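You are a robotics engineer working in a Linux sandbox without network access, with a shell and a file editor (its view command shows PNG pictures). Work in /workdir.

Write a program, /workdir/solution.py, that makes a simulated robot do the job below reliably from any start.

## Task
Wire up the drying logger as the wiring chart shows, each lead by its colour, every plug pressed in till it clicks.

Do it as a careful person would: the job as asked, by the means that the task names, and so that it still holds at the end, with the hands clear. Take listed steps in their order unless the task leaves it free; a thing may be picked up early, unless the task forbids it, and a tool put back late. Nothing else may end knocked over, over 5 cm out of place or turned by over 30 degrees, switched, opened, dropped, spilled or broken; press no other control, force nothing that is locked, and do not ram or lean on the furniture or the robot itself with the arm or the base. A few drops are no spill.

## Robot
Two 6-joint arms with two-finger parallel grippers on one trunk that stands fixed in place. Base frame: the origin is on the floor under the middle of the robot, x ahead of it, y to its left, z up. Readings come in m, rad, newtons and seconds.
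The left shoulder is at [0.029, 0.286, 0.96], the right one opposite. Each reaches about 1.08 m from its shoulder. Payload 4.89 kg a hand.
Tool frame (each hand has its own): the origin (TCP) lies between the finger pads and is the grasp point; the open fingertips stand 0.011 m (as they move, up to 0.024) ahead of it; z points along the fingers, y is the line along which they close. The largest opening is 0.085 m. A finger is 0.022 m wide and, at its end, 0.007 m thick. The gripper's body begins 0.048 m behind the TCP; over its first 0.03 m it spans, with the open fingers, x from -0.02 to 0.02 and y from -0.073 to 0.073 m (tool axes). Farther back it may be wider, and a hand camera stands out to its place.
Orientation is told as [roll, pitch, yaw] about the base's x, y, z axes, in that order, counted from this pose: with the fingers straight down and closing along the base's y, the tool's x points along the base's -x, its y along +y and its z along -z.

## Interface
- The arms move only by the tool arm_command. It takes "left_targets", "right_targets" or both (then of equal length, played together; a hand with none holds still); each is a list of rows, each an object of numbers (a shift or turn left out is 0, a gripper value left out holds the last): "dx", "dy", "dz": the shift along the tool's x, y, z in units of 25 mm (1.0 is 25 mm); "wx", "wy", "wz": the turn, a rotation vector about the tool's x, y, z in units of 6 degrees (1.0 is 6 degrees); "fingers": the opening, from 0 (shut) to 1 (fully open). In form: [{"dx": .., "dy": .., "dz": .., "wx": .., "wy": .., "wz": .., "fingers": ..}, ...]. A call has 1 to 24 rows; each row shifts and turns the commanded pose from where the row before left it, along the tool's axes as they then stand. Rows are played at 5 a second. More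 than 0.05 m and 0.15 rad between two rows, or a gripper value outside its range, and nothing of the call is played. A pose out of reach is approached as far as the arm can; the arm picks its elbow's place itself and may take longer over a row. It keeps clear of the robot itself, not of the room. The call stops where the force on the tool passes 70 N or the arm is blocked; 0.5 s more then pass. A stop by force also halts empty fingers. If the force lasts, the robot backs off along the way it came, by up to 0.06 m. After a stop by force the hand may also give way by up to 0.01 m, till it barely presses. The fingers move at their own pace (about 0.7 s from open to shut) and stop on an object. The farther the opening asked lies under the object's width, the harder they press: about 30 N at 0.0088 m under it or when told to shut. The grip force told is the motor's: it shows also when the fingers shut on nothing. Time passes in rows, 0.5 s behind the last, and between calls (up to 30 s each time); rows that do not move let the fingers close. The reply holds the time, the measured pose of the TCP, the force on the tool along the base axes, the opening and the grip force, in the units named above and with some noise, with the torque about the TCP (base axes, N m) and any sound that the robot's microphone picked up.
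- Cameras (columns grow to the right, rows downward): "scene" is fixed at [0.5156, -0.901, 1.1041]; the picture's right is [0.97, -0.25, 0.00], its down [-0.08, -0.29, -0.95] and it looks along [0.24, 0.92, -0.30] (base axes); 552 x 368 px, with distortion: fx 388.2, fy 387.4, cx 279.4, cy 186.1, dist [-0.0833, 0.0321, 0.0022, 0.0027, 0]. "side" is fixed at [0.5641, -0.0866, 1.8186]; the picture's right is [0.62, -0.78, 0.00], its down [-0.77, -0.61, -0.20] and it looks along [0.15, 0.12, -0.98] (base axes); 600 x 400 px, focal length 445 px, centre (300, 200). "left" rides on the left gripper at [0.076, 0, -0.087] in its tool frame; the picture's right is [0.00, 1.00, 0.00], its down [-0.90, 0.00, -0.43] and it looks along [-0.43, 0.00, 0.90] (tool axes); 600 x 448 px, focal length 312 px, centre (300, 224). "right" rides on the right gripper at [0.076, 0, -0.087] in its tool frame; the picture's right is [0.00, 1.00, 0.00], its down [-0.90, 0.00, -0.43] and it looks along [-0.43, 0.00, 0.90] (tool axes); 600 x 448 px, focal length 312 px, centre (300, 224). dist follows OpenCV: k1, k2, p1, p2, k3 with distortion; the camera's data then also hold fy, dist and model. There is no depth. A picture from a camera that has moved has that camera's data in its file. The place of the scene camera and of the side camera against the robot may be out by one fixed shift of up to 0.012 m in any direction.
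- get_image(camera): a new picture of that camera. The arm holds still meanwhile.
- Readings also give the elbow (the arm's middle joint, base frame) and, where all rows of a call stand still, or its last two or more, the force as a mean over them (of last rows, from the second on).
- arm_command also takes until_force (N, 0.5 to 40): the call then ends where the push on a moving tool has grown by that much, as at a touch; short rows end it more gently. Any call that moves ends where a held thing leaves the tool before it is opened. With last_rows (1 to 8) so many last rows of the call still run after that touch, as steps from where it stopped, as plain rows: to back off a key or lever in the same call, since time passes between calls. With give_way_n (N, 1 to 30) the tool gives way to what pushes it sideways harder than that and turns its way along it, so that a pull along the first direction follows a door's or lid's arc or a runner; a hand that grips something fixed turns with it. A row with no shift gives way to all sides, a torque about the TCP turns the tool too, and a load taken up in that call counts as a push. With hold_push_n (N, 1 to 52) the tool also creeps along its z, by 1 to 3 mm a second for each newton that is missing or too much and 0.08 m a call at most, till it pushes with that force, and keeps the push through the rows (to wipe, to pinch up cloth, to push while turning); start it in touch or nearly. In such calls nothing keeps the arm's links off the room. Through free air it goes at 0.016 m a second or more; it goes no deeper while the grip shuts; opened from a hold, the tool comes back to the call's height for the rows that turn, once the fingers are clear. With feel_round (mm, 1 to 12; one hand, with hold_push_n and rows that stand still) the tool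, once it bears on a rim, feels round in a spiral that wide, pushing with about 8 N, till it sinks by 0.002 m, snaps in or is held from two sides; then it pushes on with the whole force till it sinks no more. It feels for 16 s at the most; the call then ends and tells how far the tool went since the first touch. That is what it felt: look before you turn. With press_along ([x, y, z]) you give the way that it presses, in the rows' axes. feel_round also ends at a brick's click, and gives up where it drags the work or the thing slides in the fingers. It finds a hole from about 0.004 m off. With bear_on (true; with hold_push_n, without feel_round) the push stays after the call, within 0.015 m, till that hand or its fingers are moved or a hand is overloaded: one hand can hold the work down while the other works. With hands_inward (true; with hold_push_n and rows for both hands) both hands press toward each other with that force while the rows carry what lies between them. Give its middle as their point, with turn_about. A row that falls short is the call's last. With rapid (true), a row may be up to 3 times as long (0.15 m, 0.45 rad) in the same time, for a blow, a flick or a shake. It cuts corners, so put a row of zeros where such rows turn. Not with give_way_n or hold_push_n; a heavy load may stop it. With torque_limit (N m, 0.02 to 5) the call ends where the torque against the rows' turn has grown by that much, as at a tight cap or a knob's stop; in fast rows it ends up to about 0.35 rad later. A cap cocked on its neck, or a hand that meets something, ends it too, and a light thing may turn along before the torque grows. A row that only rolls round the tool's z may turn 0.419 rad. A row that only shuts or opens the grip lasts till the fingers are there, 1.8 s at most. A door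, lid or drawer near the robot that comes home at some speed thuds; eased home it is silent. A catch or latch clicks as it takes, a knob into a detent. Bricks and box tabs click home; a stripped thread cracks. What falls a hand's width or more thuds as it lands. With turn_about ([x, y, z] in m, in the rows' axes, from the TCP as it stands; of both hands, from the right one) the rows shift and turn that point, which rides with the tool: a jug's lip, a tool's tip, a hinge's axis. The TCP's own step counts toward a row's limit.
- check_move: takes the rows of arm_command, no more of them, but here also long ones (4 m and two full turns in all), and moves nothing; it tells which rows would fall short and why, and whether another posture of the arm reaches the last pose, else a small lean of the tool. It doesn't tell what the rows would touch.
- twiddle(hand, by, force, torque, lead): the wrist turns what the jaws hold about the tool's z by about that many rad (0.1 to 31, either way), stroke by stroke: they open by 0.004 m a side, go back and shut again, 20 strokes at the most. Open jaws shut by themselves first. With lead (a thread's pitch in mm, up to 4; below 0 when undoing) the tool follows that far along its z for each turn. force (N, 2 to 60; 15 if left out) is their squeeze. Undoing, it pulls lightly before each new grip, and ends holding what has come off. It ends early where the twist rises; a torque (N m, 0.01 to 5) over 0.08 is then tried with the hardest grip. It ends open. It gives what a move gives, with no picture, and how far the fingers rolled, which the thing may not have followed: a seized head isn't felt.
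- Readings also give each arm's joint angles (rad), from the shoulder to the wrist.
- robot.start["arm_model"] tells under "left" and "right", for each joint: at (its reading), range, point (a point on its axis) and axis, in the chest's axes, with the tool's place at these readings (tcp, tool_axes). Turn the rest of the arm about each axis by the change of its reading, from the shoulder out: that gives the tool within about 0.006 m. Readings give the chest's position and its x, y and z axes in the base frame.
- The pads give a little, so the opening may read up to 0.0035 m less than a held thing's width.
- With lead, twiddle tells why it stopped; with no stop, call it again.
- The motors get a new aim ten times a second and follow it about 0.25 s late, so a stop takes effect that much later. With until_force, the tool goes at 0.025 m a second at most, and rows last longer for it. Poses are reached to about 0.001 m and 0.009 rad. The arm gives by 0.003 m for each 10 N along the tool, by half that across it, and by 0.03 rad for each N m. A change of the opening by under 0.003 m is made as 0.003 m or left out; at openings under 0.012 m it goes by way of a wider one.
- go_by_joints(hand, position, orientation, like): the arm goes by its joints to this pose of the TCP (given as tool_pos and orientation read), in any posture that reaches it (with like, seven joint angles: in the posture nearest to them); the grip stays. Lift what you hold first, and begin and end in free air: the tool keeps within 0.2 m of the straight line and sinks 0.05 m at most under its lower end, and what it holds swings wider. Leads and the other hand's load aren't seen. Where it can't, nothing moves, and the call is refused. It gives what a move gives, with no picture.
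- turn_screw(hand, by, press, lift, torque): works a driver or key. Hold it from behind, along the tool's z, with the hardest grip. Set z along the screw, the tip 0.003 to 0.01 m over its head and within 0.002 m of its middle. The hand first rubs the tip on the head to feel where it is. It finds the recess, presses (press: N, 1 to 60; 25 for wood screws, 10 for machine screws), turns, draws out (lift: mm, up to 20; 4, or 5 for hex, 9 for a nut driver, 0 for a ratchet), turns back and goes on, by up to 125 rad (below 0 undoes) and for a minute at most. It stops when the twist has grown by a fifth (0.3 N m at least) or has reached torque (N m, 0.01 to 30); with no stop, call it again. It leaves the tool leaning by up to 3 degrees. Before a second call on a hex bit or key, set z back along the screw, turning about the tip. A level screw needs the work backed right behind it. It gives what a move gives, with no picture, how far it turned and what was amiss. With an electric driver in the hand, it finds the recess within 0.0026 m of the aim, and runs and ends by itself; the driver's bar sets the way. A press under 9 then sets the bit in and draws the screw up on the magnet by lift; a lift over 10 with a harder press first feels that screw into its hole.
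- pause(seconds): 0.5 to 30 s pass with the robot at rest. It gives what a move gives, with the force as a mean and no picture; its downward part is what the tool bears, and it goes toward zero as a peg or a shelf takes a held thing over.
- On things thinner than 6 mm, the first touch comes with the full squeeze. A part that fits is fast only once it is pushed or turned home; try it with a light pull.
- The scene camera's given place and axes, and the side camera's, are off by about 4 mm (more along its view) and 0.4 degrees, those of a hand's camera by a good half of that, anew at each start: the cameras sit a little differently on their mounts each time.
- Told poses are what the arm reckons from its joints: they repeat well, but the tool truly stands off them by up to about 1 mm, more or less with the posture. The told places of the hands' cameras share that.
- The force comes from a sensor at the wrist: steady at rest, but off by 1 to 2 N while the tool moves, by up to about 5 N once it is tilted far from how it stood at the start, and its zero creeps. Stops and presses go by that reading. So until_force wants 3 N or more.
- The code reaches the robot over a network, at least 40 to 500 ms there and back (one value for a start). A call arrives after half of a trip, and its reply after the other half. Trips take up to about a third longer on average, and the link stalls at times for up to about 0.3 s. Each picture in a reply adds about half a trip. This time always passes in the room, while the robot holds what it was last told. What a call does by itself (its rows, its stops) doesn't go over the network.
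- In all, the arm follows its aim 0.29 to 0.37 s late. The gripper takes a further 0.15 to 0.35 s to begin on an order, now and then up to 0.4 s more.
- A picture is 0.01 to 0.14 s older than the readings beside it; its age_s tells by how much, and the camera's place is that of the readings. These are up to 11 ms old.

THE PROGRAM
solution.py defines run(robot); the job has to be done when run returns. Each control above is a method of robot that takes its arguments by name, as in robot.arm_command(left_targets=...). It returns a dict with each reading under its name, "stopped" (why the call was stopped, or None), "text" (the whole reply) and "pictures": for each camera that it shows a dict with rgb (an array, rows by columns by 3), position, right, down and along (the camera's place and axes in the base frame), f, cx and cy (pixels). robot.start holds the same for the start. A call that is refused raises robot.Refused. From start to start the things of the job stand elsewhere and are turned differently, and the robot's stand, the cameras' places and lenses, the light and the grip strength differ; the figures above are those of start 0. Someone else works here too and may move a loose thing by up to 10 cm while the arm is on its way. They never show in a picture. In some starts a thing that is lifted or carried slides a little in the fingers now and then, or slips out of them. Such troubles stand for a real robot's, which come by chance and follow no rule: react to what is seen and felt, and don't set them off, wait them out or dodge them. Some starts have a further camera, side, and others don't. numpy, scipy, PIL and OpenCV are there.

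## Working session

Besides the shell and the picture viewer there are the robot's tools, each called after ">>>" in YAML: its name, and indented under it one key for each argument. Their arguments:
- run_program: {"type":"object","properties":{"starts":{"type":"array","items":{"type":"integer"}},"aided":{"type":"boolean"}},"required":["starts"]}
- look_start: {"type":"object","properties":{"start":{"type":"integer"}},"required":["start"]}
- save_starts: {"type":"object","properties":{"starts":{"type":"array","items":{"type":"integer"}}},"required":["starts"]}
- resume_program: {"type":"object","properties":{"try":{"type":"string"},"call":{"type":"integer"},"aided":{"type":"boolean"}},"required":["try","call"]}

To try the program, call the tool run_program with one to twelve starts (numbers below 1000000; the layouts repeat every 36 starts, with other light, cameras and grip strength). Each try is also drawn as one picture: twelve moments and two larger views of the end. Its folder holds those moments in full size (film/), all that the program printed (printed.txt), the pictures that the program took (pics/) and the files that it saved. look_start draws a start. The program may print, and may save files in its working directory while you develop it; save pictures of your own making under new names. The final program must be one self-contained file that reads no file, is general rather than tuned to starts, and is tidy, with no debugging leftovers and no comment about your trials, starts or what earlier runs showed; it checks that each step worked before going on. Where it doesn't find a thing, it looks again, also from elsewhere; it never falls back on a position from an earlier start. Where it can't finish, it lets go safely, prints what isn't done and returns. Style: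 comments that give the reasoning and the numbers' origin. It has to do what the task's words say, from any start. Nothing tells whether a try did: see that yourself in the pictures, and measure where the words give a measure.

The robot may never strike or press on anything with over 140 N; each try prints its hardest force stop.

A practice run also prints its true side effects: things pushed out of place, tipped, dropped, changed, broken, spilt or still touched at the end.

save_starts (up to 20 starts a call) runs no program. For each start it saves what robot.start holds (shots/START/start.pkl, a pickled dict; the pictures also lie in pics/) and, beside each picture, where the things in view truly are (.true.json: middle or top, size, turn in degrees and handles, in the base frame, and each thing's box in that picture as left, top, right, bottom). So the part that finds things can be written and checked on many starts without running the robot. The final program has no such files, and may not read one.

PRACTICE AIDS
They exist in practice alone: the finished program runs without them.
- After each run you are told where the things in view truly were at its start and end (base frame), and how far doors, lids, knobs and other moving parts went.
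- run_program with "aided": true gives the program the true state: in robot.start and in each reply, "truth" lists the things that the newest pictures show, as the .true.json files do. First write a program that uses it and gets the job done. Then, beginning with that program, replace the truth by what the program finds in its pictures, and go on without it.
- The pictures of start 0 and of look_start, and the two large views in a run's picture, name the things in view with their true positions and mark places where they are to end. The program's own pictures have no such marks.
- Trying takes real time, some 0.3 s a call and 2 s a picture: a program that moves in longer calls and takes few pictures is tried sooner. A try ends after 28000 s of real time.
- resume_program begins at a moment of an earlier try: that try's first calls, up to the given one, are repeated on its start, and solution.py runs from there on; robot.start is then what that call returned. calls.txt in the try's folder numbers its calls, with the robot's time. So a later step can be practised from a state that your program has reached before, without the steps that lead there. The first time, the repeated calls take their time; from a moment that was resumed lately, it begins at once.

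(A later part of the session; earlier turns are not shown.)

```bash
cd /workdir && cat src/c_camera* src/d_board*
```

```text
# ---------------------------------------------------------------- pictures

class View:
    """One picture of a hand camera. `mount` is the camera's misfit: shift and turn in its axes."""

    def __init__(self, hand, picture, mount):
        self.hand, self.mount = hand, mount
        self.rgb = picture['rgb'].astype(np.float32)
        self.told_place = np.array(picture['position'])
        self.told_axes = np.c_[picture['right'], picture['down'], picture['along']]
        self.focal, self.centre = picture['f'], np.array([picture['cx'], picture['cy']]) - 0.5

    def frame(self, mount=None):
        mount = self.mount if mount is None else mount
        return self.told_place + self.told_axes @ mount[:3], self.told_axes @ turn(mount[3:], 1)

    def project(self, points, mount=None):
        place, axes = self.frame(mount)
        local = (points - place) @ axes
        return self.centre + self.focal * local[..., :2] / np.maximum(local[..., 2:], 1e-3)

    def sample(self, points, image=None):
        """The picture's values at a grid of points in space, and where they are in view."""
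        pixels = self.project(points).astype(np.float32)
        image = self.rgb if image is None else image
        values = cv2.remap(image, pixels[..., 0], pixels[..., 1], cv2.INTER_LINEAR,
                           borderMode=cv2.BORDER_REPLICATE)
        inside = ((pixels > 1) & (pixels < np.array(image.shape[1::-1]) - 2)).all(axis=-1)
        return values, inside

    def behind_hand(self, points):
        """Where the own gripper hides points; its outline at PICK_OPENING, read off a picture."""
        across, down = np.moveaxis((self.project(points) - self.centre) / self.focal, -1, 0)
        return down > np.interp(np.abs(across), [0.19, 0.27, 0.55, 1.1], [0.06, 0.25, 0.26, 0.78])


def grid(origin, rows, columns, down=(1., 0., 0.), across=(0., 1., 0.)):
    return (np.asarray(origin) + np.multiply.outer(rows, down)[:, None]
            + np.multiply.outer(columns, across)[None])


def span(half, step):
    return np.arange(-round(half / step), round(half / step) + 1) * step


def peak(scores):
    """Row and column of the highest score, to a fraction of a cell, and that score."""
    cell = np.array(np.unravel_index(scores.argmax(), scores.shape))
    fine = cell.astype(float)
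    for axis, step in enumerate(np.eye(2, dtype=int)):
        if 0 < cell[axis] < scores.shape[axis] - 1:
            before, at, after = (scores[tuple(cell + k * step)] for k in (-1, 0, 1))
            fine[axis] += 0.5 * (before - after) / min(before - 2 * at + after, -1e-9)
    return fine, scores.max()


# ---------------------------------------------------------------- the board

# The labelled sockets, measured on the board: metres to the left of the logger's middle, and
# the height of the housing's top over the table.
SOCKETS = {'BOOK': (0.31, 0.0455), 'AIR': (0.195, 0.0455), 'IN 1': (0.095, 0.0495),
           'IN 2': (0.057, 0.0495), 'IN 3': (0.019, 0.0495), 'IN 4': (-0.019, 0.0495),
           'OUT 1': (-0.057, 0.0495), 'OUT 2': (-0.095, 0.0495), 'DRIP': (-0.18, 0.0455),
           'FAN': (-0.275, 0.0455), 'ALARM': (-0.37, 0.0455)}
TABLE_GUESS = 0.74  # a common table height; the fit to the rings corrects it


def ring_scores(view, points, step):
    """How much each grid point looks like a socket: a 4 mm hole in a brighter 10 mm ring."""
    grey, inside = view.sample(points, view.rgb.mean(axis=2))
    radius = np.hypot(*np.meshgrid(span(0.004, step), span(0.004, step)))
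    disc = (radius <= 0.0038).astype(np.float32)
    ring = np.clip((radius - 0.0012) / 0.0014, 0, 1).astype(np.float32)
    ring = (ring - np.average(ring, weights=disc)) * disc
    grey -= grey.mean()
    spread = cv2.filter2D(grey ** 2, -1, disc) - cv2.filter2D(grey, -1, disc) ** 2 / disc.sum()
    # The added 3 grey levels keep mere grain from scoring.
    scores = cv2.filter2D(grey, -1, ring / np.linalg.norm(ring)) / np.sqrt(spread + 9 * disc.sum())
    return scores * cv2.erode(inside.astype(np.uint8), disc.astype(np.uint8), borderValue=0)


def find_ring(view, place, reach):
    """The socket within reach of a place, at that place's height, or None."""
    way = place - view.frame()[0]
    if way[2] > -0.28 * np.linalg.norm(way):  # too flat a view to show a ring
        return None
    step = 0.00025
    offsets = span(reach + 0.004, step)
    cell, score = peak(ring_scores(view, grid(place, offsets, offsets), step))
    shift = offsets[0] + cell * step
    # The score is a correlation, near 1 for a ring; lettering and edges stay under 0.88.
    return place + np.r_[shift, 0] if score > 0.88 and np.abs(shift).max() < reach - step else None


class Board:
    """The row of sockets and the hand cameras' misfits, fitted together to all rings seen."""

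    def __init__(self):
        self.pose = None  # x, y of the logger's middle socket line, table height, turn
        self.mount = {hand: np.zeros(6) for hand in SIDE}
        self.sightings = []

    def socket(self, name, pose=None):
        pose = self.pose if pose is None else pose
        left, height = SOCKETS[name]
        return pose[:3] + left * heading(pose[3] + np.pi / 2) + height * UP

    def locate(self, views):
        """Slides the row over the pictures till most sockets fall on rings; gives the share that does."""
        step, xs, ys = 0.001, np.arange(0.72, 1.04, 0.001), np.arange(-0.62, 0.62, 0.001)
        points = grid([0, 0, TABLE_GUESS + 0.048], xs, ys)
        rings = np.max([ring_scores(view, points, step) for view in views], axis=0)
        # Widened by the cameras' error, so that both hands' pictures agree.
        rings = cv2.GaussianBlur(cv2.dilate(np.clip((rings - 0.6) / 0.4, 0, 1), np.ones((7, 7))), (0, 0), 1.5)
        best = 0
        for angle in deg(np.arange(-15, 15.1, 0.4)):
            total = sum(np.roll(rings, -np.round(left * heading(angle + np.pi / 2)[:2] / step).astype(int), (0, 1))
                        for left, _ in SOCKETS.values())
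            cell, score = peak(total)
            if score > best:
                best, self.pose = score, np.r_[[xs[0], ys[0]] + cell * step, TABLE_GUESS, angle]
        return best / len(SOCKETS)

    def add(self, view, reach):
        """Notes the rings that a picture shows within reach of the sockets' supposed places."""
        for name in SOCKETS:
            ring = find_ring(view, self.socket(name), reach)
            if ring is not None:
                self.sightings.append((view, name, view.project(ring)))

    def fit(self):
        """A ring is read to 0.4 pixels; a hand camera sits about 2 mm and 0.25 degrees off its told place."""
        prior = np.tile([0.002] * 3 + [0.004] * 3, 2)

        def misfit(x):
            mounts = dict(zip(SIDE, x[4:].reshape(2, 6)))
            errors = [view.project(self.socket(name, x[:4]), mounts[view.hand]) - pixel
                      for view, name, pixel in self.sightings]
            return np.r_[np.ravel(errors) / 0.4, x[4:] / prior]

        start = np.r_[self.pose, self.mount['left'], self.mount['right']]
        x = least_squares(misfit, start, loss='soft_l1', x_scale=0.001).x
        self.pose = x[:4]
        self.mount['left'][:], self.mount['right'][:] = x[4:].reshape(2, 6)

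    @property
    def table(self):
        return self.pose[2]
```

```bash
cd /workdir && cat src/e_leads*
```

```text
# ---------------------------------------------------------------- the leads on the table

COLOURS = ('blue', 'green', 'white', 'red', 'yellow')
# A plug, measured in pictures: a six-sided body 28 mm long and 13 mm wide that lies with its axis
# 6 mm over the table, a 14 mm pin ahead of it and a boot behind. The cord is 5 mm thick.
AXIS_HEIGHT = 0.006
TIP = 0.028  # from the body's middle
CELL = 0.001
MAP_DEPTH = 0.385  # up to the sockets, from 0.1 m before the table's edge, where a loop may hang over
EDGE_ROW = 100
ON_TOP = 0.25  # a cord shows at least this share of its plugs' colour where nothing lies on it


class Plug:
    """A plug that lies on the table: its body's middle and the way its pin points."""

    def __init__(self, colour, centre, azimuth):
        self.colour, self.centre, self.azimuth = colour, np.array(centre), azimuth

    def turned(self, angle):
        return Plug(self.colour, self.centre, self.azimuth + angle)

    def points(self, along, across):
        return grid(self.centre, along, across, heading(self.azimuth), heading(self.azimuth + np.pi / 2))

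    def offset(self, place):
        """How far a place lies ahead of the plug and to its left."""
        return ((place - self.centre) @ turn(UP, self.azimuth))[:2]


def tints(rgb):
    """How far a colour leans toward each lead's, in grey levels."""
    red, green, blue = np.moveaxis(np.float32(rgb), -1, 0)
    yellow = np.maximum(np.minimum(red, green) - blue, 0)
    return {'blue': np.maximum(blue - np.maximum(red, green), 0),
            'green': np.maximum(green - np.maximum(red, blue), 0),
            'white': np.minimum(np.minimum(red, green), blue) - 0.5 * yellow,
            'red': red - 1.3 * np.maximum(green, blue),  # the factor cancels most of the table's red
            'yellow': yellow}


def slide(view, plug):
    """How far a plug between loosened fingers lies ahead of its supposed place, by its body's front end."""
    along = span(0.04, CELL)
    filled = tints(view.sample(plug.points(along, span(0.005, CELL)))[0])[plug.colour].mean(axis=1)
    return along[ndimage.correlate1d(filled, np.repeat([1, -2.], [16, 8]), origin=4).argmax()] - 0.0145


def disc(width):
    return cv2.getStructuringElement(cv2.MORPH_ELLIPSE, (width, width))


class Table:
    """The table up to the board, seen from above, and the leads on it and over its front edge."""

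    def __init__(self, views, board, colours):
        self.corner = board.pose[:3] + [-MAP_DEPTH, -0.62, AXIS_HEIGHT]
        self.points = grid(self.corner, np.arange(0, MAP_DEPTH, CELL), np.arange(0, 1.2, CELL))
        self.before_board = (self.points - board.pose[:3]) @ heading(board.pose[3]) < -0.037
        self.seen_from = np.full(self.before_board.shape, np.inf)  # each cell is taken from its nearest view
        self.maps = {colour: np.zeros(self.before_board.shape, np.float32) for colour in COLOURS}
        for view in views:
            self.paint(view, self.before_board)
        self.plugs = {colour: self.find_plugs(colour) for colour in colours}
        self.share_out()

    def paint(self, view, region):
        """Enters into the maps how much each colour stands out from the table in a region of a view."""
        rgb, seen = view.sample(self.points)
        distance = np.linalg.norm(self.points - view.frame()[0], axis=-1)
        seen &= self.before_board & ~view.behind_hand(self.points) & (distance < 0.6)
        if not seen.any():
            return
        # A median over 5 cm holds the bare table's colour and its glare, but no lead.
        rgb[~seen] = np.median(rgb[seen], axis=0)
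        bare = cv2.medianBlur(rgb.astype(np.uint8), 51)
        here, ground, level = tints(rgb), tints(bare), bare.mean(axis=2) + 10
        level[:EDGE_ROW + 25] = level[EDGE_ROW + 25]  # over the floor the light is as on the table's edge
        seen &= region & (distance < self.seen_from)
        self.seen_from[seen] = distance[seen]
        for colour in COLOURS:
            self.maps[colour][seen] = (np.maximum(here[colour] - ground[colour], 0) / level)[seen]

    def sharpen(self, view, place):
        """Maps the surroundings of a place anew from a close view; its slanting margins would distort."""
        self.paint(view, np.linalg.norm(self.points[..., :2] - place, axis=-1) < 0.08)
        self.share_out()

    def share_out(self):
        """Gives each cell to the lead that shows most in it, measured against that lead's plugs."""
        self.shares = {colour: self.maps[colour] / min([p.level for p in self.plugs.get(colour, [])], default=0.9)
                       for colour in COLOURS}
        most = np.max(list(self.shares.values()), axis=0).clip(min=0.4)
        self.masks = {colour: cv2.morphologyEx(np.uint8(share >= most), cv2.MORPH_OPEN, disc(3))  # drops scratches
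                      for colour, share in self.shares.items()}

    def at(self, image, points, order=1):
        cells = np.moveaxis((points[..., :2] - self.corner[:2]) / CELL, -1, 0)
        return ndimage.map_coordinates(np.float32(image), cells, order=order)

    def find_plugs(self, colour):
        """Up to two plugs of a colour: blobs too thick for a cord, then judged by their shape."""
        thick = cv2.GaussianBlur(cv2.morphologyEx(self.maps[colour], cv2.MORPH_OPEN, disc(7)), (0, 0), 4)
        thick[:EDGE_ROW] = 0
        found = []
        for _ in range(8):
            cell = np.unravel_index(thick.argmax(), thick.shape)
            if thick[cell] < 0.1:
                break
            cv2.circle(thick, (int(cell[1]), int(cell[0])), 13, 0, -1)
            plug = Plug(colour, self.corner + np.r_[cell, 0] * CELL, 0)
            self.fit(plug, span(0.01, 0.002), deg(np.arange(0, 360, 10)))
            self.fit(plug, span(0.003, 0.0005), deg(np.arange(-8, 9, 2)))
            found.append(plug)
        kept = []
        for plug in sorted(found, key=lambda plug: -plug.score):
            same = any((np.abs(other.offset(plug.centre)) < [0.035, 0.009]).all() for other in kept)
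            faint = plug.level < max([0.2] + [0.4 * other.level for other in kept])
            if plug.score > 0.35 * plug.level and not same and not faint:
                kept.append(plug)
        return kept[:2]

    def fit(self, plug, shifts, turns):
        """Moves a plug to where its body and boot are filled and their surroundings are not."""
        poses = np.array(list(itertools.product(shifts, shifts, turns))) + np.r_[plug.centre[:2], plug.azimuth]

        def mean(along, across):  # in mm from the body's middle
            spots = np.add.outer(along, 1j * np.array(across)).ravel() / 1000
            places = (poses[:, 0] + 1j * poses[:, 1])[:, None] + np.exp(1j * poses[:, 2:]) * spots
            return self.at(self.maps[plug.colour], np.dstack([places.real, places.imag])).mean(axis=1)

        body = np.array([mean(np.linspace(2, 14, 5) * u, [3.5 * v, 5 * v]) for u in (-1, 1) for v in (-1, 1)])
        boot = mean([-18, -21, -24, -27], [-1, 1])
        cord = np.max([mean([-33, -37], [v]) for v in range(-6, 7, 3)], axis=0)  # tells a boot from a shiny pin
        flanks = np.array([mean(np.linspace(-12, 12, 5), [8 * v, 10 * v]) for v in (-1, 1)])
        ends = (mean([16, 18, 20], [-4.5, 4.5]) + mean([-17, -19, -22, -26], [-6, 6])) / 2
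        best = (body.mean(axis=0) + 0.3 * boot + 0.15 * cord - 0.5 * flanks.mean(axis=0) - 0.5 * ends).argmax()
        plug.centre[:2], plug.azimuth = poses[best, :2], wrap(poses[best, 2])
        plug.level = body[:, best].mean()
        plug.score = min(body[:, best].min(), 1.5 * boot[best]) - (flanks[:, best].min() + ends[best]) / 2

    def refine(self, plug, view):
        """Centres a plug on its outline in one close view."""
        lengthwise = span(0.022, 0.0005), [-0.0052, -0.0046, 0.0046, 0.0052]  # beside pin and boot
        crosswise = span(0.009, 0.001), span(0.0095, 0.0005)
        for spots, angle in [(lengthwise, 0), (crosswise, np.pi / 2)] * 2:
            points, way = plug.points(*spots), heading(plug.azimuth + angle)
            filled = np.clip((self.at(self.maps[plug.colour], points) / plug.level - 0.25) / 0.3, 1e-9, 1)
            plug.centre += way * np.average((points - plug.centre) @ way, weights=filled)
        # The outline's ends are those of the body's top, which a slanting view shifts.
        ray, way = plug.centre - view.frame()[0], heading(plug.azimuth)
        plug.centre += way * 0.003 * (ray @ way) / ray[2]

    def meetings(self, farther_than):
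        """Where two loose leads touch that were seen only from afar, front first."""
        count = np.zeros(self.seen_from.shape, np.uint8)
        for colour in self.plugs:
            parts = ndimage.label(self.masks[colour])[0]
            large = np.bincount(parts.ravel())[parts] > 200  # square millimetres; not a pin or a speck
            count += cv2.dilate(self.masks[colour] & large, disc(7))
        return self.corner[:2] + np.argwhere((count > 1) & (self.seen_from > farther_than)) * CELL

    def uppermost(self, colour):
        """Where no other loose cord lies on a lead."""
        others = np.max([share for other, share in self.shares.items() if other != colour], axis=0)
        on_top = np.uint8(self.shares[colour] - 0.4 * others > ON_TOP)  # blur lets a covered cord shine through
        for plug in self.plugs[colour]:  # glare may bleach a plug's top
            cv2.circle(on_top, self.cell(plug.centre)[::-1], 8, 1, -1)
        # A wired cord only hangs in the way, and a plug slides off a cord that is lifted.
        harmless = np.zeros_like(on_top)
        for other in set(COLOURS) - {colour}:
            if other not in self.plugs:
                harmless |= cv2.dilate(self.masks[other], disc(7))
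            for plug in self.plugs.get(other, []):
                ends = [self.cell(plug.centre + along * heading(plug.azimuth))[::-1] for along in (-0.01, 0.02)]
                cv2.line(harmless, *ends, 1, 19)
        return on_top | harmless & cv2.dilate(on_top, disc(31))

    def cell(self, place):
        return tuple(np.clip((place - self.corner)[:2] / CELL, 0, np.array(self.maps['red'].shape) - 1).astype(int).tolist())

    def is_free(self, colour):
        """Whether no other lead lies on a lead between its plugs."""
        parts = ndimage.label(self.uppermost(colour), np.ones((3, 3)))[0]
        first, second = (parts[self.cell(plug.centre)] for plug in self.plugs[colour])
        return first == second

    def leg(self, plug):
        """The places along a cord from its plug up to where it passes under another lead."""
        on_top = self.uppermost(plug.colour)
        reached = np.zeros_like(on_top)
        reached[self.cell(plug.centre)] = 1
        places = [plug.centre]
        while True:
            front = cv2.dilate(reached, np.ones((3, 3))) & on_top & ~reached
            if not front.any():
                return np.array(places)
            places.append(self.corner + np.r_[np.argwhere(front).mean(axis=0), 0] * CELL)
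            reached |= front

    def shows(self, colour, place):
        """Whether a lead passes within 6 mm of a place."""
        return self.at(self.masks[colour], grid(place, span(0.006, CELL), span(0.006, CELL))).any()

    def centroid(self, colour):
        return self.corner + np.r_[ndimage.center_of_mass(self.masks[colour]), 0] * CELL

    def crowding(self, plug, along, across=(-0.02, 0.02)):
        """Square millimetres of cords and other plugs beside a stretch of a plug."""
        across = np.arange(*across, CELL) + CELL / 2
        points = plug.points(np.arange(*along, CELL), across)
        # Seen at a slant, the plug's own body may look up to 22 mm wide.
        return sum(self.at(mask, points)[:, np.abs(across) > (0.011 if colour == plug.colour else 0.005)].sum()
                   for colour, mask in self.masks.items())

    def clutter(self, plug, reach):
        """Square millimetres of other leads round a plug."""
        points = plug.points(span(reach + 0.005, CELL), span(reach, CELL))
        return sum(self.at(mask, points).sum() for colour, mask in self.masks.items() if colour != plug.colour)
```

```bash
cd /workdir && sed -n 1,380p src/g_job.py
```

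```text
# ---------------------------------------------------------------- the job

# The wiring chart behind the logger: each lead's two sockets, by the hand that serves them.
CHART = {'green': {'left': 'BOOK', 'right': 'IN 1'}, 'blue': {'left': 'AIR', 'right': 'IN 4'},
         'white': {'left': 'IN 3', 'right': 'DRIP'}, 'yellow': {'left': 'OUT 1', 'right': 'FAN'},
         'red': {'left': 'OUT 2', 'right': 'ALARM'}}
ROW_MIDDLE = -0.022  # to the left of the logger's middle; the robot stands about in front of it
LEAN = deg(45)
PIN = np.array([np.sin(LEAN), 0., np.cos(LEAN)])  # the way a held plug points, in tool axes
# Points of the fingers in tool axes: they are 22 mm wide and, nearly shut, end 24 mm ahead of the TCP.
FINGERTIP = np.array([0., 0., 0.0235])
CORNER = np.array([-0.011, 0., 0.0235])  # lowest while a plug is picked up
HEEL = np.array([0.011, 0., 0.024])  # lowest while it is plugged in
GRIP_BACK = 0.008  # the grip is on the body's rear half, so that the fingers stay above the socket
GRIPPED = (-0.014, -0.002)  # the stretch of a plug beside which the fingers come down
PICK_OPENING = 0.024  # 5 mm of play on either side of a plug
SLACK = 16  # degrees; within that play the closing pads turn a plug into line
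PIN_LENGTH = 0.014
STIFFNESS = 1700  # N/m, of an arm that pushes down in the slanting posture
SAFE = 0.2  # height of travel over the table; the board's parts are 12 cm high at the most
STRIP = -0.08  # wired cords hang down to this far in front of the sockets
ROUNDS = 40  # five leads, and ample turns for tidying and second tries


class Job:
    def __init__(self, robot):
        self.robot, self.arms, self.board = robot, Arms(robot), Board()
        self.table = None
        self.held = {}  # by hand: the tip of its plug in tool axes
        self.taken_at = {}  # by hand: the aim at which it gripped
        self.free_force = {}  # by hand: the force that it reads over a socket, touching nothing
        self.entered = set()  # the hands whose pin is in a hole
        self.plugged, self.clicked = set(), set()  # sockets
        self.tries, self.mishaps = dict.fromkeys(COLOURS, 0), dict.fromkeys(COLOURS, 0)
        self.singled = []  # hand and colour of the plugs that were tried on their own

    def open_sockets(self, colour):
        return {hand: name for hand, name in CHART[colour].items() if name not in self.plugged}

    @property
    def row_middle(self):
        return self.board.pose[1] + ROW_MIDDLE

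    def middle(self, colour):
        """The y half way between a lead's sockets."""
        return np.mean([self.board.socket(name)[1] for name in CHART[colour].values()])

    # ---- moving

    def fits_room(self, posture):
        """Whether an arm reaches and stays off the table, the board's parts and the shelves at the sides."""
        x, y, z = (posture.centres[1:] - self.board.pose[:3]).T
        r = posture.radii[1:]
        shelves = (x + r > -0.42) & (np.abs(y - ROW_MIDDLE) + r > 0.58)
        table = (x + r > -0.3) & (z - r < 0.002)
        parts = (x + r > 0.03) & (z - r < 0.12)
        return posture.reachable() and not (shelves | table | parts).any()

    def can(self, hand, *aims):
        """Whether a hand gets to some grips, and to the places over them."""
        return all(self.fits_room(Posture(hand, raised(aim, height))) for aim in aims for height in (0, 0.07))

    def move(self, *legs, **options):
        if not self.arms.go(*legs, **options):
            raise Trouble(f"a move was stopped: {self.arms.reading['stopped'] or 'out of reach'}")
        self.check_grips()

    def check_grips(self):
        for hand in self.held:
            if not self.holds_plug(hand):
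                raise Trouble(f'the {hand} hand has lost its plug')

    def holds_plug(self, hand):
        return 0.0105 < self.arms.opening(hand) < 0.0145  # the body is 13 mm wide, the boot under 9

    def travel(self, goals, **options):
        """Goes up, across and down: both hands at once where they keep 2 cm apart, else in turn."""
        def legs(hands):
            up, across = ({h: raised(aims[h], max(self.board.table + SAFE - aims[h][2], 0)) for h in hands}
                          for aims in (self.arms.aim, goals))
            return [up, across, {h: goals[h] for h in hands}]

        def gap(route):
            steps = self.arms.path(route)[1:]
            return min([0.02] + [Posture('left', s['left']).gap(Posture('right', s['right'])) for s in steps])

        route = legs(goals)
        if gap(route) < 0.02:
            in_turn = [[leg for hand in order for leg in legs([hand])] for order in itertools.permutations(goals)]
            route = max([route] + in_turn, key=gap)
            if gap(route) < 0:
                raise Trouble("the arms are in each other's way")
        self.move(*route, **options)

    def mirrored(self, ahead, aside, height, azimuth=0, lean=0, roll=0):
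        """Aims for both hands, given for the left one from the row's middle; angles in degrees."""
        return {hand: np.r_[self.board.pose[:3] + [ahead, ROW_MIDDLE + aside * s, height],
                            deg([azimuth * s, lean, roll * s])] for hand, s in SIDE.items()}

    def parking(self):
        """High and to the side, where an arm leaves the whole table to the other."""
        return self.mirrored(-0.11, 0.42, 0.45, 10, 20, 120)

    def make_way(self, goal, hand):
        """Takes one hand to a goal while the other goes out of its way."""
        self.travel({**self.parking(), hand: goal}, fingers=PICK_OPENING)

    # ---- looking

    def look(self, hand):
        picture = self.robot.get_image(camera=hand)['pictures'][hand]
        return View(hand, picture, self.board.mount[hand])

    def look_from(self, *legs):
        self.move(*legs, fingers=PICK_OPENING)
        return [self.look(hand) for hand in SIDE]

    def survey(self):
        """Finds the row of sockets from above, then measures it and the cameras from all working postures."""
        views = []
        for lookouts in ([(0.73, 0.22, 1.05), (0.83, 0.28, 0.93)], [(0.8, 0.14, 0.98), (0.8, 0.36, 0.98)],
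                         [(0.7, 0.3, 0.98), (0.87, 0.18, 1.)]):
            for x, y, z in lookouts:
                views += self.look_from({hand: np.array([x, y * s, z, 0, 0, 0]) for hand, s in SIDE.items()})
            if self.board.locate(views) > 0.45:
                break
        else:
            raise Trouble('the sockets were not found')
        views += self.look_from(self.mirrored(-0.085, 0.13, 0.19, -20, 25))
        views += self.look_from(self.mirrored(-0.085, 0.16, 0.13, 0, 45))
        views += self.look_from(self.mirrored(-0.125, 0.2, 0.21, 0, 45), self.mirrored(-0.125, 0.2, 0.21, 5, 45, 180),
                                self.mirrored(-0.085, 0.14, 0.11, 0, 45, 180))
        for view in views:
            self.board.add(view, 0.009)
        if len({name for _, name, _ in self.board.sightings}) < 8:
            raise Trouble('too few sockets were seen')
        self.board.fit()
        log('board', self.board.pose, 'score', self.board.locate.__func__(copy.copy(self.board), views[:4]), len(self.board.sightings), len({name for _, name, _ in self.board.sightings}))

    def overview(self):
        """Maps the table, from further places till all loose plugs are seen; checks the plugged ones too."""
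        views = []
        anew = [0, 0.02 * (0, 1, -1)[sum(self.mishaps.values()) % 3], 0]  # so that no misreading repeats itself
        # The first lookout shows the loops that hang over the table's edge, the second the plugs and sockets.
        for lookouts in ([(-0.245, 0.22), (-0.12, 0.22)], [(-0.11, 0.35)], [(-0.13, 0.13)], [(-0.19, 0.38)]):
            for ahead, aside in lookouts:
                aims = self.mirrored(ahead, aside, 0.29)
                self.travel({hand: moved(aim, anew) for hand, aim in aims.items()}, fingers=PICK_OPENING)
                views += [self.look(hand) for hand in SIDE]
            empty = {name for name in self.plugged for view in views[-2:]
                     if find_ring(view, self.board.socket(name), 0.002) is not None}
            if empty: log('EMPTY', empty)
            self.plugged -= empty
            self.clicked -= empty
            loose = [colour for colour in COLOURS if self.open_sockets(colour)]
            self.table = Table(views, self.board, loose)
            if all(len(self.table.plugs[colour]) >= len(self.open_sockets(colour)) for colour in loose):
                break
        # From afar a bright cord outshines a dark one that lies on it, so crossings get a closer look.
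        for _ in range(6):
            places = [(x, y) for x, y in self.table.meetings(0.28) if x < self.board.pose[0] + STRIP]
            if not places:
                break
            x, y = places[0]
            hand = 'left' if y > self.row_middle else 'right'
            self.make_way(np.r_[min(x + 0.09, self.board.pose[0] - 0.1), y, self.board.table + 0.12, 0, 0, 0], hand)
            self.table.sharpen(self.look(hand), places[0])

    def sight(self, hand, plug, reach):
        """Finds a plug again from close by, since it may have been moved; gives it and the table there."""
        view = self.look(hand)
        table = Table([view], self.board, [plug.colour])
        for seen in sorted(table.plugs[plug.colour], key=lambda p: np.linalg.norm(p.centre - plug.centre)):
            if np.linalg.norm(seen.centre - plug.centre) < reach:
                table.refine(seen, view)
                return seen, table
        raise Trouble(f'a {plug.colour} plug is not where it was')

    # ---- planning grips

    def slant_aim(self, hand, plug, off=0, lean=LEAN):
        """The grip for plugging in: from behind, the camera on top, the fingers' corner on the table."""
        corner = np.r_[plug.centre[:2], self.board.table] - GRIP_BACK * heading(plug.azimuth)
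        return aim_at(corner, plug.azimuth + off, lean, np.pi * SIDE[hand], CORNER)

    def slant_grip(self, hand, plug, slack=SLACK):
        """That grip, turned off the plug's line as little as the arm's reach allows, or None."""
        for off in sorted(range(-slack, slack + 1, 2), key=abs):
            aim = self.slant_aim(hand, plug, deg(off))
            if self.can(hand, aim):
                return aim
        return None

    def top_aim(self, plug, half_turns):
        """A grip from straight above; after an odd count of half turns the camera is ahead of the plug."""
        return aim_at(np.r_[plug.centre[:2], self.board.table], 0, 0, half_turns * np.pi - plug.azimuth, FINGERTIP)

    def top_grip(self, hand, plug, goal):
        """Aims that take a plug from above and put it down at a goal, turned the short way, or None."""
        goal = Plug(goal.colour, goal.centre, plug.azimuth + wrap(goal.azimuth - plug.azimuth))
        options = [(self.top_aim(plug, count), self.top_aim(goal, count)) for count in range(-2, 3)]
        options.sort(key=lambda aims: abs(aims[0][5]) + abs(aims[1][5]))
        return next((aims for aims in options if self.can(hand, *aims)), None)

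    def mover(self, plug, goal):
        """The hand that can shift a plug to a goal, the nearer one first, or None."""
        hands = sorted(SIDE, key=lambda hand: -SIDE[hand] * (plug.centre[1] + goal.centre[1]))
        return next((hand for hand in hands if self.top_grip(hand, plug, goal)), None)

    def better_place(self, hand, plug, partner):
        """The nearest clear place where a hand takes a plug with ease, on its side of the partner."""
        options = []
        for ahead, aside, twist in itertools.product(np.arange(-0.2, STRIP - 0.01, 0.02), span(0.3, 0.02),
                                                     deg(span(60, 15))):
            goal = Plug(plug.colour, [self.board.pose[0] + ahead, plug.centre[1] + aside, plug.centre[2]],
                        plug.azimuth + twist)
            # Once it is let go, the springy cord undoes two thirds of a twist; and a plug that is
            # moved sideways swings round the lead's bend as if on an arm of 0.3 m.
            landed = goal.turned(plug.offset(goal.centre)[1] / 0.3 - 0.65 * twist)
            way = goal.centre - partner
            # Room for a finger between the two plugs, and slack in the cord.
            if way[1] * SIDE[hand] > 0.045 and np.linalg.norm(way) < 0.24 and abs(landed.azimuth) < deg(50):
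                effort = np.linalg.norm(goal.centre - plug.centre) / 0.1 + abs(twist) / deg(60)
                options.append((effort + self.table.clutter(landed, 0.027) / 20, goal, landed))
        for _, goal, landed in sorted(options, key=lambda option: option[0]):
            easy = all(self.slant_grip(hand, landed.turned(deg(off)), 0) is not None for off in (-4, 4))
            if easy and self.mover(plug, goal):
                return goal
        return None

    def free_places(self, colour, hands):
        """Clear places where some hands grip a lead's plugs with ease."""
        # Two hands have room side by side before the row's middle. One alone stays before the lead's
        # sockets, as the other plug may be home.
        middle, apart = (self.middle(colour), 0) if len(hands) == 1 else (self.row_middle, 0.085)
        options = []
        for ahead, aside, azimuth in itertools.product((-0.13, -0.17), span(0.14, 0.02), deg(span(40, 10))):
            places = {hand: Plug(colour, [self.board.pose[0] + ahead, middle + aside + apart * SIDE[hand],
                                          self.board.table + AXIS_HEIGHT], azimuth) for hand in hands}
            if all(self.can(hand, self.slant_aim(hand, plug), self.top_aim(plug, SIDE[hand]))
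                   for hand, plug in places.items()):
                clutter = sum(self.table.clutter(plug, 0.04) for plug in places.values())
                options.append((clutter / 300 + 10 * (abs(aside) - ahead) + abs(azimuth), places))
        if not options:
            raise Trouble(f'there is no place for the {colour} lead')
        return min(options, key=lambda option: option[0])[1]

    # ---- picking up and putting down

    def close(self, hand, tip):
        self.arms.grip([hand], 0)
        log('  grip', self.arms.opening(hand), self.arms.reading[hand + '_grip_force'])
        if not self.holds_plug(hand):
            self.arms.grip([hand], PICK_OPENING)
            raise Trouble(f'the {hand} hand missed its plug')
        self.held[hand], self.taken_at[hand] = tip, self.arms.aim[hand]

    def let_go(self, hands, opening=PICK_OPENING):
        self.arms.grip(hands, opening)
        for hand in hands:
            self.held.pop(hand, None)
            self.entered.discard(hand)

    def set_down(self, aims, *legs, opening=PICK_OPENING):
        """Goes through legs, lowers the hands till they touch or reach their aims, and lets go."""
        self.move(*legs, {hand: raised(aim, 0.018) for hand, aim in aims.items()}, pace=0.02)
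        for hand, aim in aims.items():
            self.arms.go({hand: raised(aim, 0.002)}, pace=0.003, until_force=5)
        self.let_go(list(aims), opening)

    def take_from_above(self, hand, plug, aim):
        """Grips a plug from straight above, after a look from close by."""
        # The camera rides 76 mm along the tool's x; from here it sees the plug clear of the fingers.
        self.make_way(moved(aim, 0.08 * UP - 0.035 * axes_of(aim)[:, 0]), hand)
        seen, table = self.sight(hand, plug, 0.02)
        twist = wrap(seen.azimuth - plug.azimuth)
        if abs(twist) > deg(40):
            raise Trouble(f'a {plug.colour} plug points another way than it seemed to')
        # The grip goes off centre where that keeps the fingers, 7 mm thick, off the plug's neighbours.
        aside = min(span(0.004, 0.002), key=lambda aside: 1000 * abs(aside) + sum(
            table.crowding(seen, (-0.011, 0.011), (aside + edge, aside + edge + 0.009)) for edge in (-0.02, 0.011)))
        shift = seen.centre + aside * heading(seen.azimuth + np.pi / 2) - plug.centre
        aim = aim + np.r_[shift[:2], 0, 0, 0, -twist]
        # Fingertips that stay 5 mm over the table pass over a neighbouring cord and leave it behind.
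        height = 0.005 if table.crowding(seen, (-0.011, 0.011)) > 5 else 0.002
        self.move({hand: raised(aim, 0.018)}, pace=0.025)
        self.arms.go({hand: raised(aim, height)}, pace=0.002, until_force=6)
        log('  top grip', aside, height, 'height', self.arms.point(hand, FINGERTIP)[2] - self.board.table)
        self.close(hand, FINGERTIP)

    def shift(self, plug, goal):
        """Moves one plug to a goal, just high enough to pass over the others."""
        hand = self.mover(plug, goal)
        log('shift', hand, plug, '->', goal)
        take, put = self.top_grip(hand, plug, goal)
        self.take_from_above(hand, plug, take)
        self.set_down({hand: put}, {hand: raised(self.arms.aim[hand], 0.025)}, {hand: raised(put, 0.026)})

    def close_up(self, hand, plug):
        """The aim from which a hand looks at a plug: a feasible slant, drawn back and up."""
        aim = self.slant_grip(hand, plug, 90)
        if aim is None:
            raise Trouble(f'a {plug.colour} plug is out of reach')
        return moved(aim, 0.06 * UP - 0.07 * heading(aim[3]))

    def pick(self, hand, plug, table):
        """Comes down on a plug in the slanting grip and takes it."""
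        aim = self.slant_grip(hand, plug)
        if aim is None or table.crowding(plug, GRIPPED) > 30:
            raise Trouble(f'a {plug.colour} plug lies badly')
        self.move({hand: raised(aim, 0.02)}, pace=0.025)
        self.arms.go({hand: raised(aim, 0.004)}, pace=0.004, until_force=6)
        self.seize(hand, plug, aim)

    def seize(self, hand, plug, aim):
        """Shuts the slanting fingers on a plug and lifts it off the table."""
        arms = self.arms
        # The pads need all of the plug's small height, so the fingers feel for the table first.
        arms.nudge(hand, -0.009 * UP, pace=0.001, until_force=4)
        log('pick', hand, plug, 'off %.0f' % np.degrees(aim[3] - plug.azimuth), 'floor %.1f' % (1000 * (arms.point(hand, CORNER)[2] - self.board.table)))
        floor = np.clip(arms.point(hand, CORNER)[2], self.board.table - 0.0015, self.board.table + 0.0015)
        arms.go({hand: raised(aim, floor - self.board.table + 0.0006)})
        place, axes = arms.pose(hand)
        middle = np.r_[plug.centre[:2], floor + AXIS_HEIGHT] + GRIP_BACK * (heading(aim[3]) - heading(plug.azimuth))
        self.close(hand, axes.T @ (middle - place) * [1, 0, 1] + TIP * PIN)  # the pads centre it
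        self.move({hand: raised(aim, 0.03)}, pace=0.012)

    def make_room(self, hand, plug, aims, apart):
        """Moves the hand that holds a plug so that the other has room for its aims; tells if it moved."""
        s, now = SIDE[hand], self.arms.aim[hand]
        postures = [Posture(OTHER[hand], raised(aim, height)) for aim in aims for height in (0, 0.06, 0.12, 0.18)]
        corner = now[:3] + axes_of(now) @ CORNER
        options = [] if apart else [(0, now)]
        for dx, dy, azimuth, roll in itertools.product((-0.04, 0, 0.04), np.arange(0, 0.25, 0.02), deg(span(45, 15)),
                                                       deg([180, 160, 140])):
            place = np.r_[corner[:2] + [dx, dy * s], self.board.table + 0.035]
            # Within the cord's length and short of the board; turning the hand disturbs the lead least.
            if apart < np.linalg.norm(place - plug.centre) < 0.31 and place[0] < self.board.pose[0] - 0.07:
                cost = np.hypot(dx, dy) / 0.1 + 0.25 * abs(azimuth - now[3]) + 0.15 * (np.pi - roll) + 0.01
                options.append((cost, aim_at(place, azimuth, LEAN, roll * s, CORNER)))
        for cost, aim in sorted(options, key=lambda option: option[0]):
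            posture = Posture(hand, aim)
            # A move drags the other plug a little, so it is made with room to spare.
            if self.fits_room(posture) and all(posture.gap(p) > (0.035 if cost else 0.012) for p in postures):
                if cost:
                    log('make room', hand, np.round(aim - now, 2))
                    self.move({hand: aim}, pace=0.015)
                return cost > 0
        raise Trouble('the hands have no room side by side')

    def take_first(self, hand, plug):
        self.make_way(self.close_up(hand, plug), hand)
        self.pick(hand, *self.sight(hand, plug, 0.02))

    def take_second(self, hand, plug):
        """Takes a lead's other plug, looking at it again whenever the first hand has moved."""
        first, table = OTHER[hand], None
        for _ in range(8):
            # Pulling the first plug aside turns the second one's pin outward, which suits its hand.
            turned_in = table and self.slant_grip(hand, plug, 8) is None and plug.azimuth * SIDE[hand] < 0
            apart = np.linalg.norm(self.arms.point(first, CORNER) - plug.centre) + 0.03 if turned_in else 0
            watch = self.close_up(hand, plug)
            disturbed = self.make_room(first, plug, [watch, self.slant_grip(hand, plug, 90)], apart)
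            if table and not disturbed:
                self.pick(hand, plug, table)
                return
            (self.move if table else self.travel)({hand: watch})
            plug, table = self.sight(hand, plug, 0.08)
        raise Trouble('the hands have no room side by side')

    # ---- plugging in

    def lifted(self, hands):
        return {hand: np.r_[self.arms.aim[hand][:2], self.board.table + SAFE, self.arms.aim[hand][3:]]
                for hand in hands}

    def turning_aims(self, hands, colour):
        """Aims before and after the wrists' half turn: apart for the cameras, yet the cord slack."""
```

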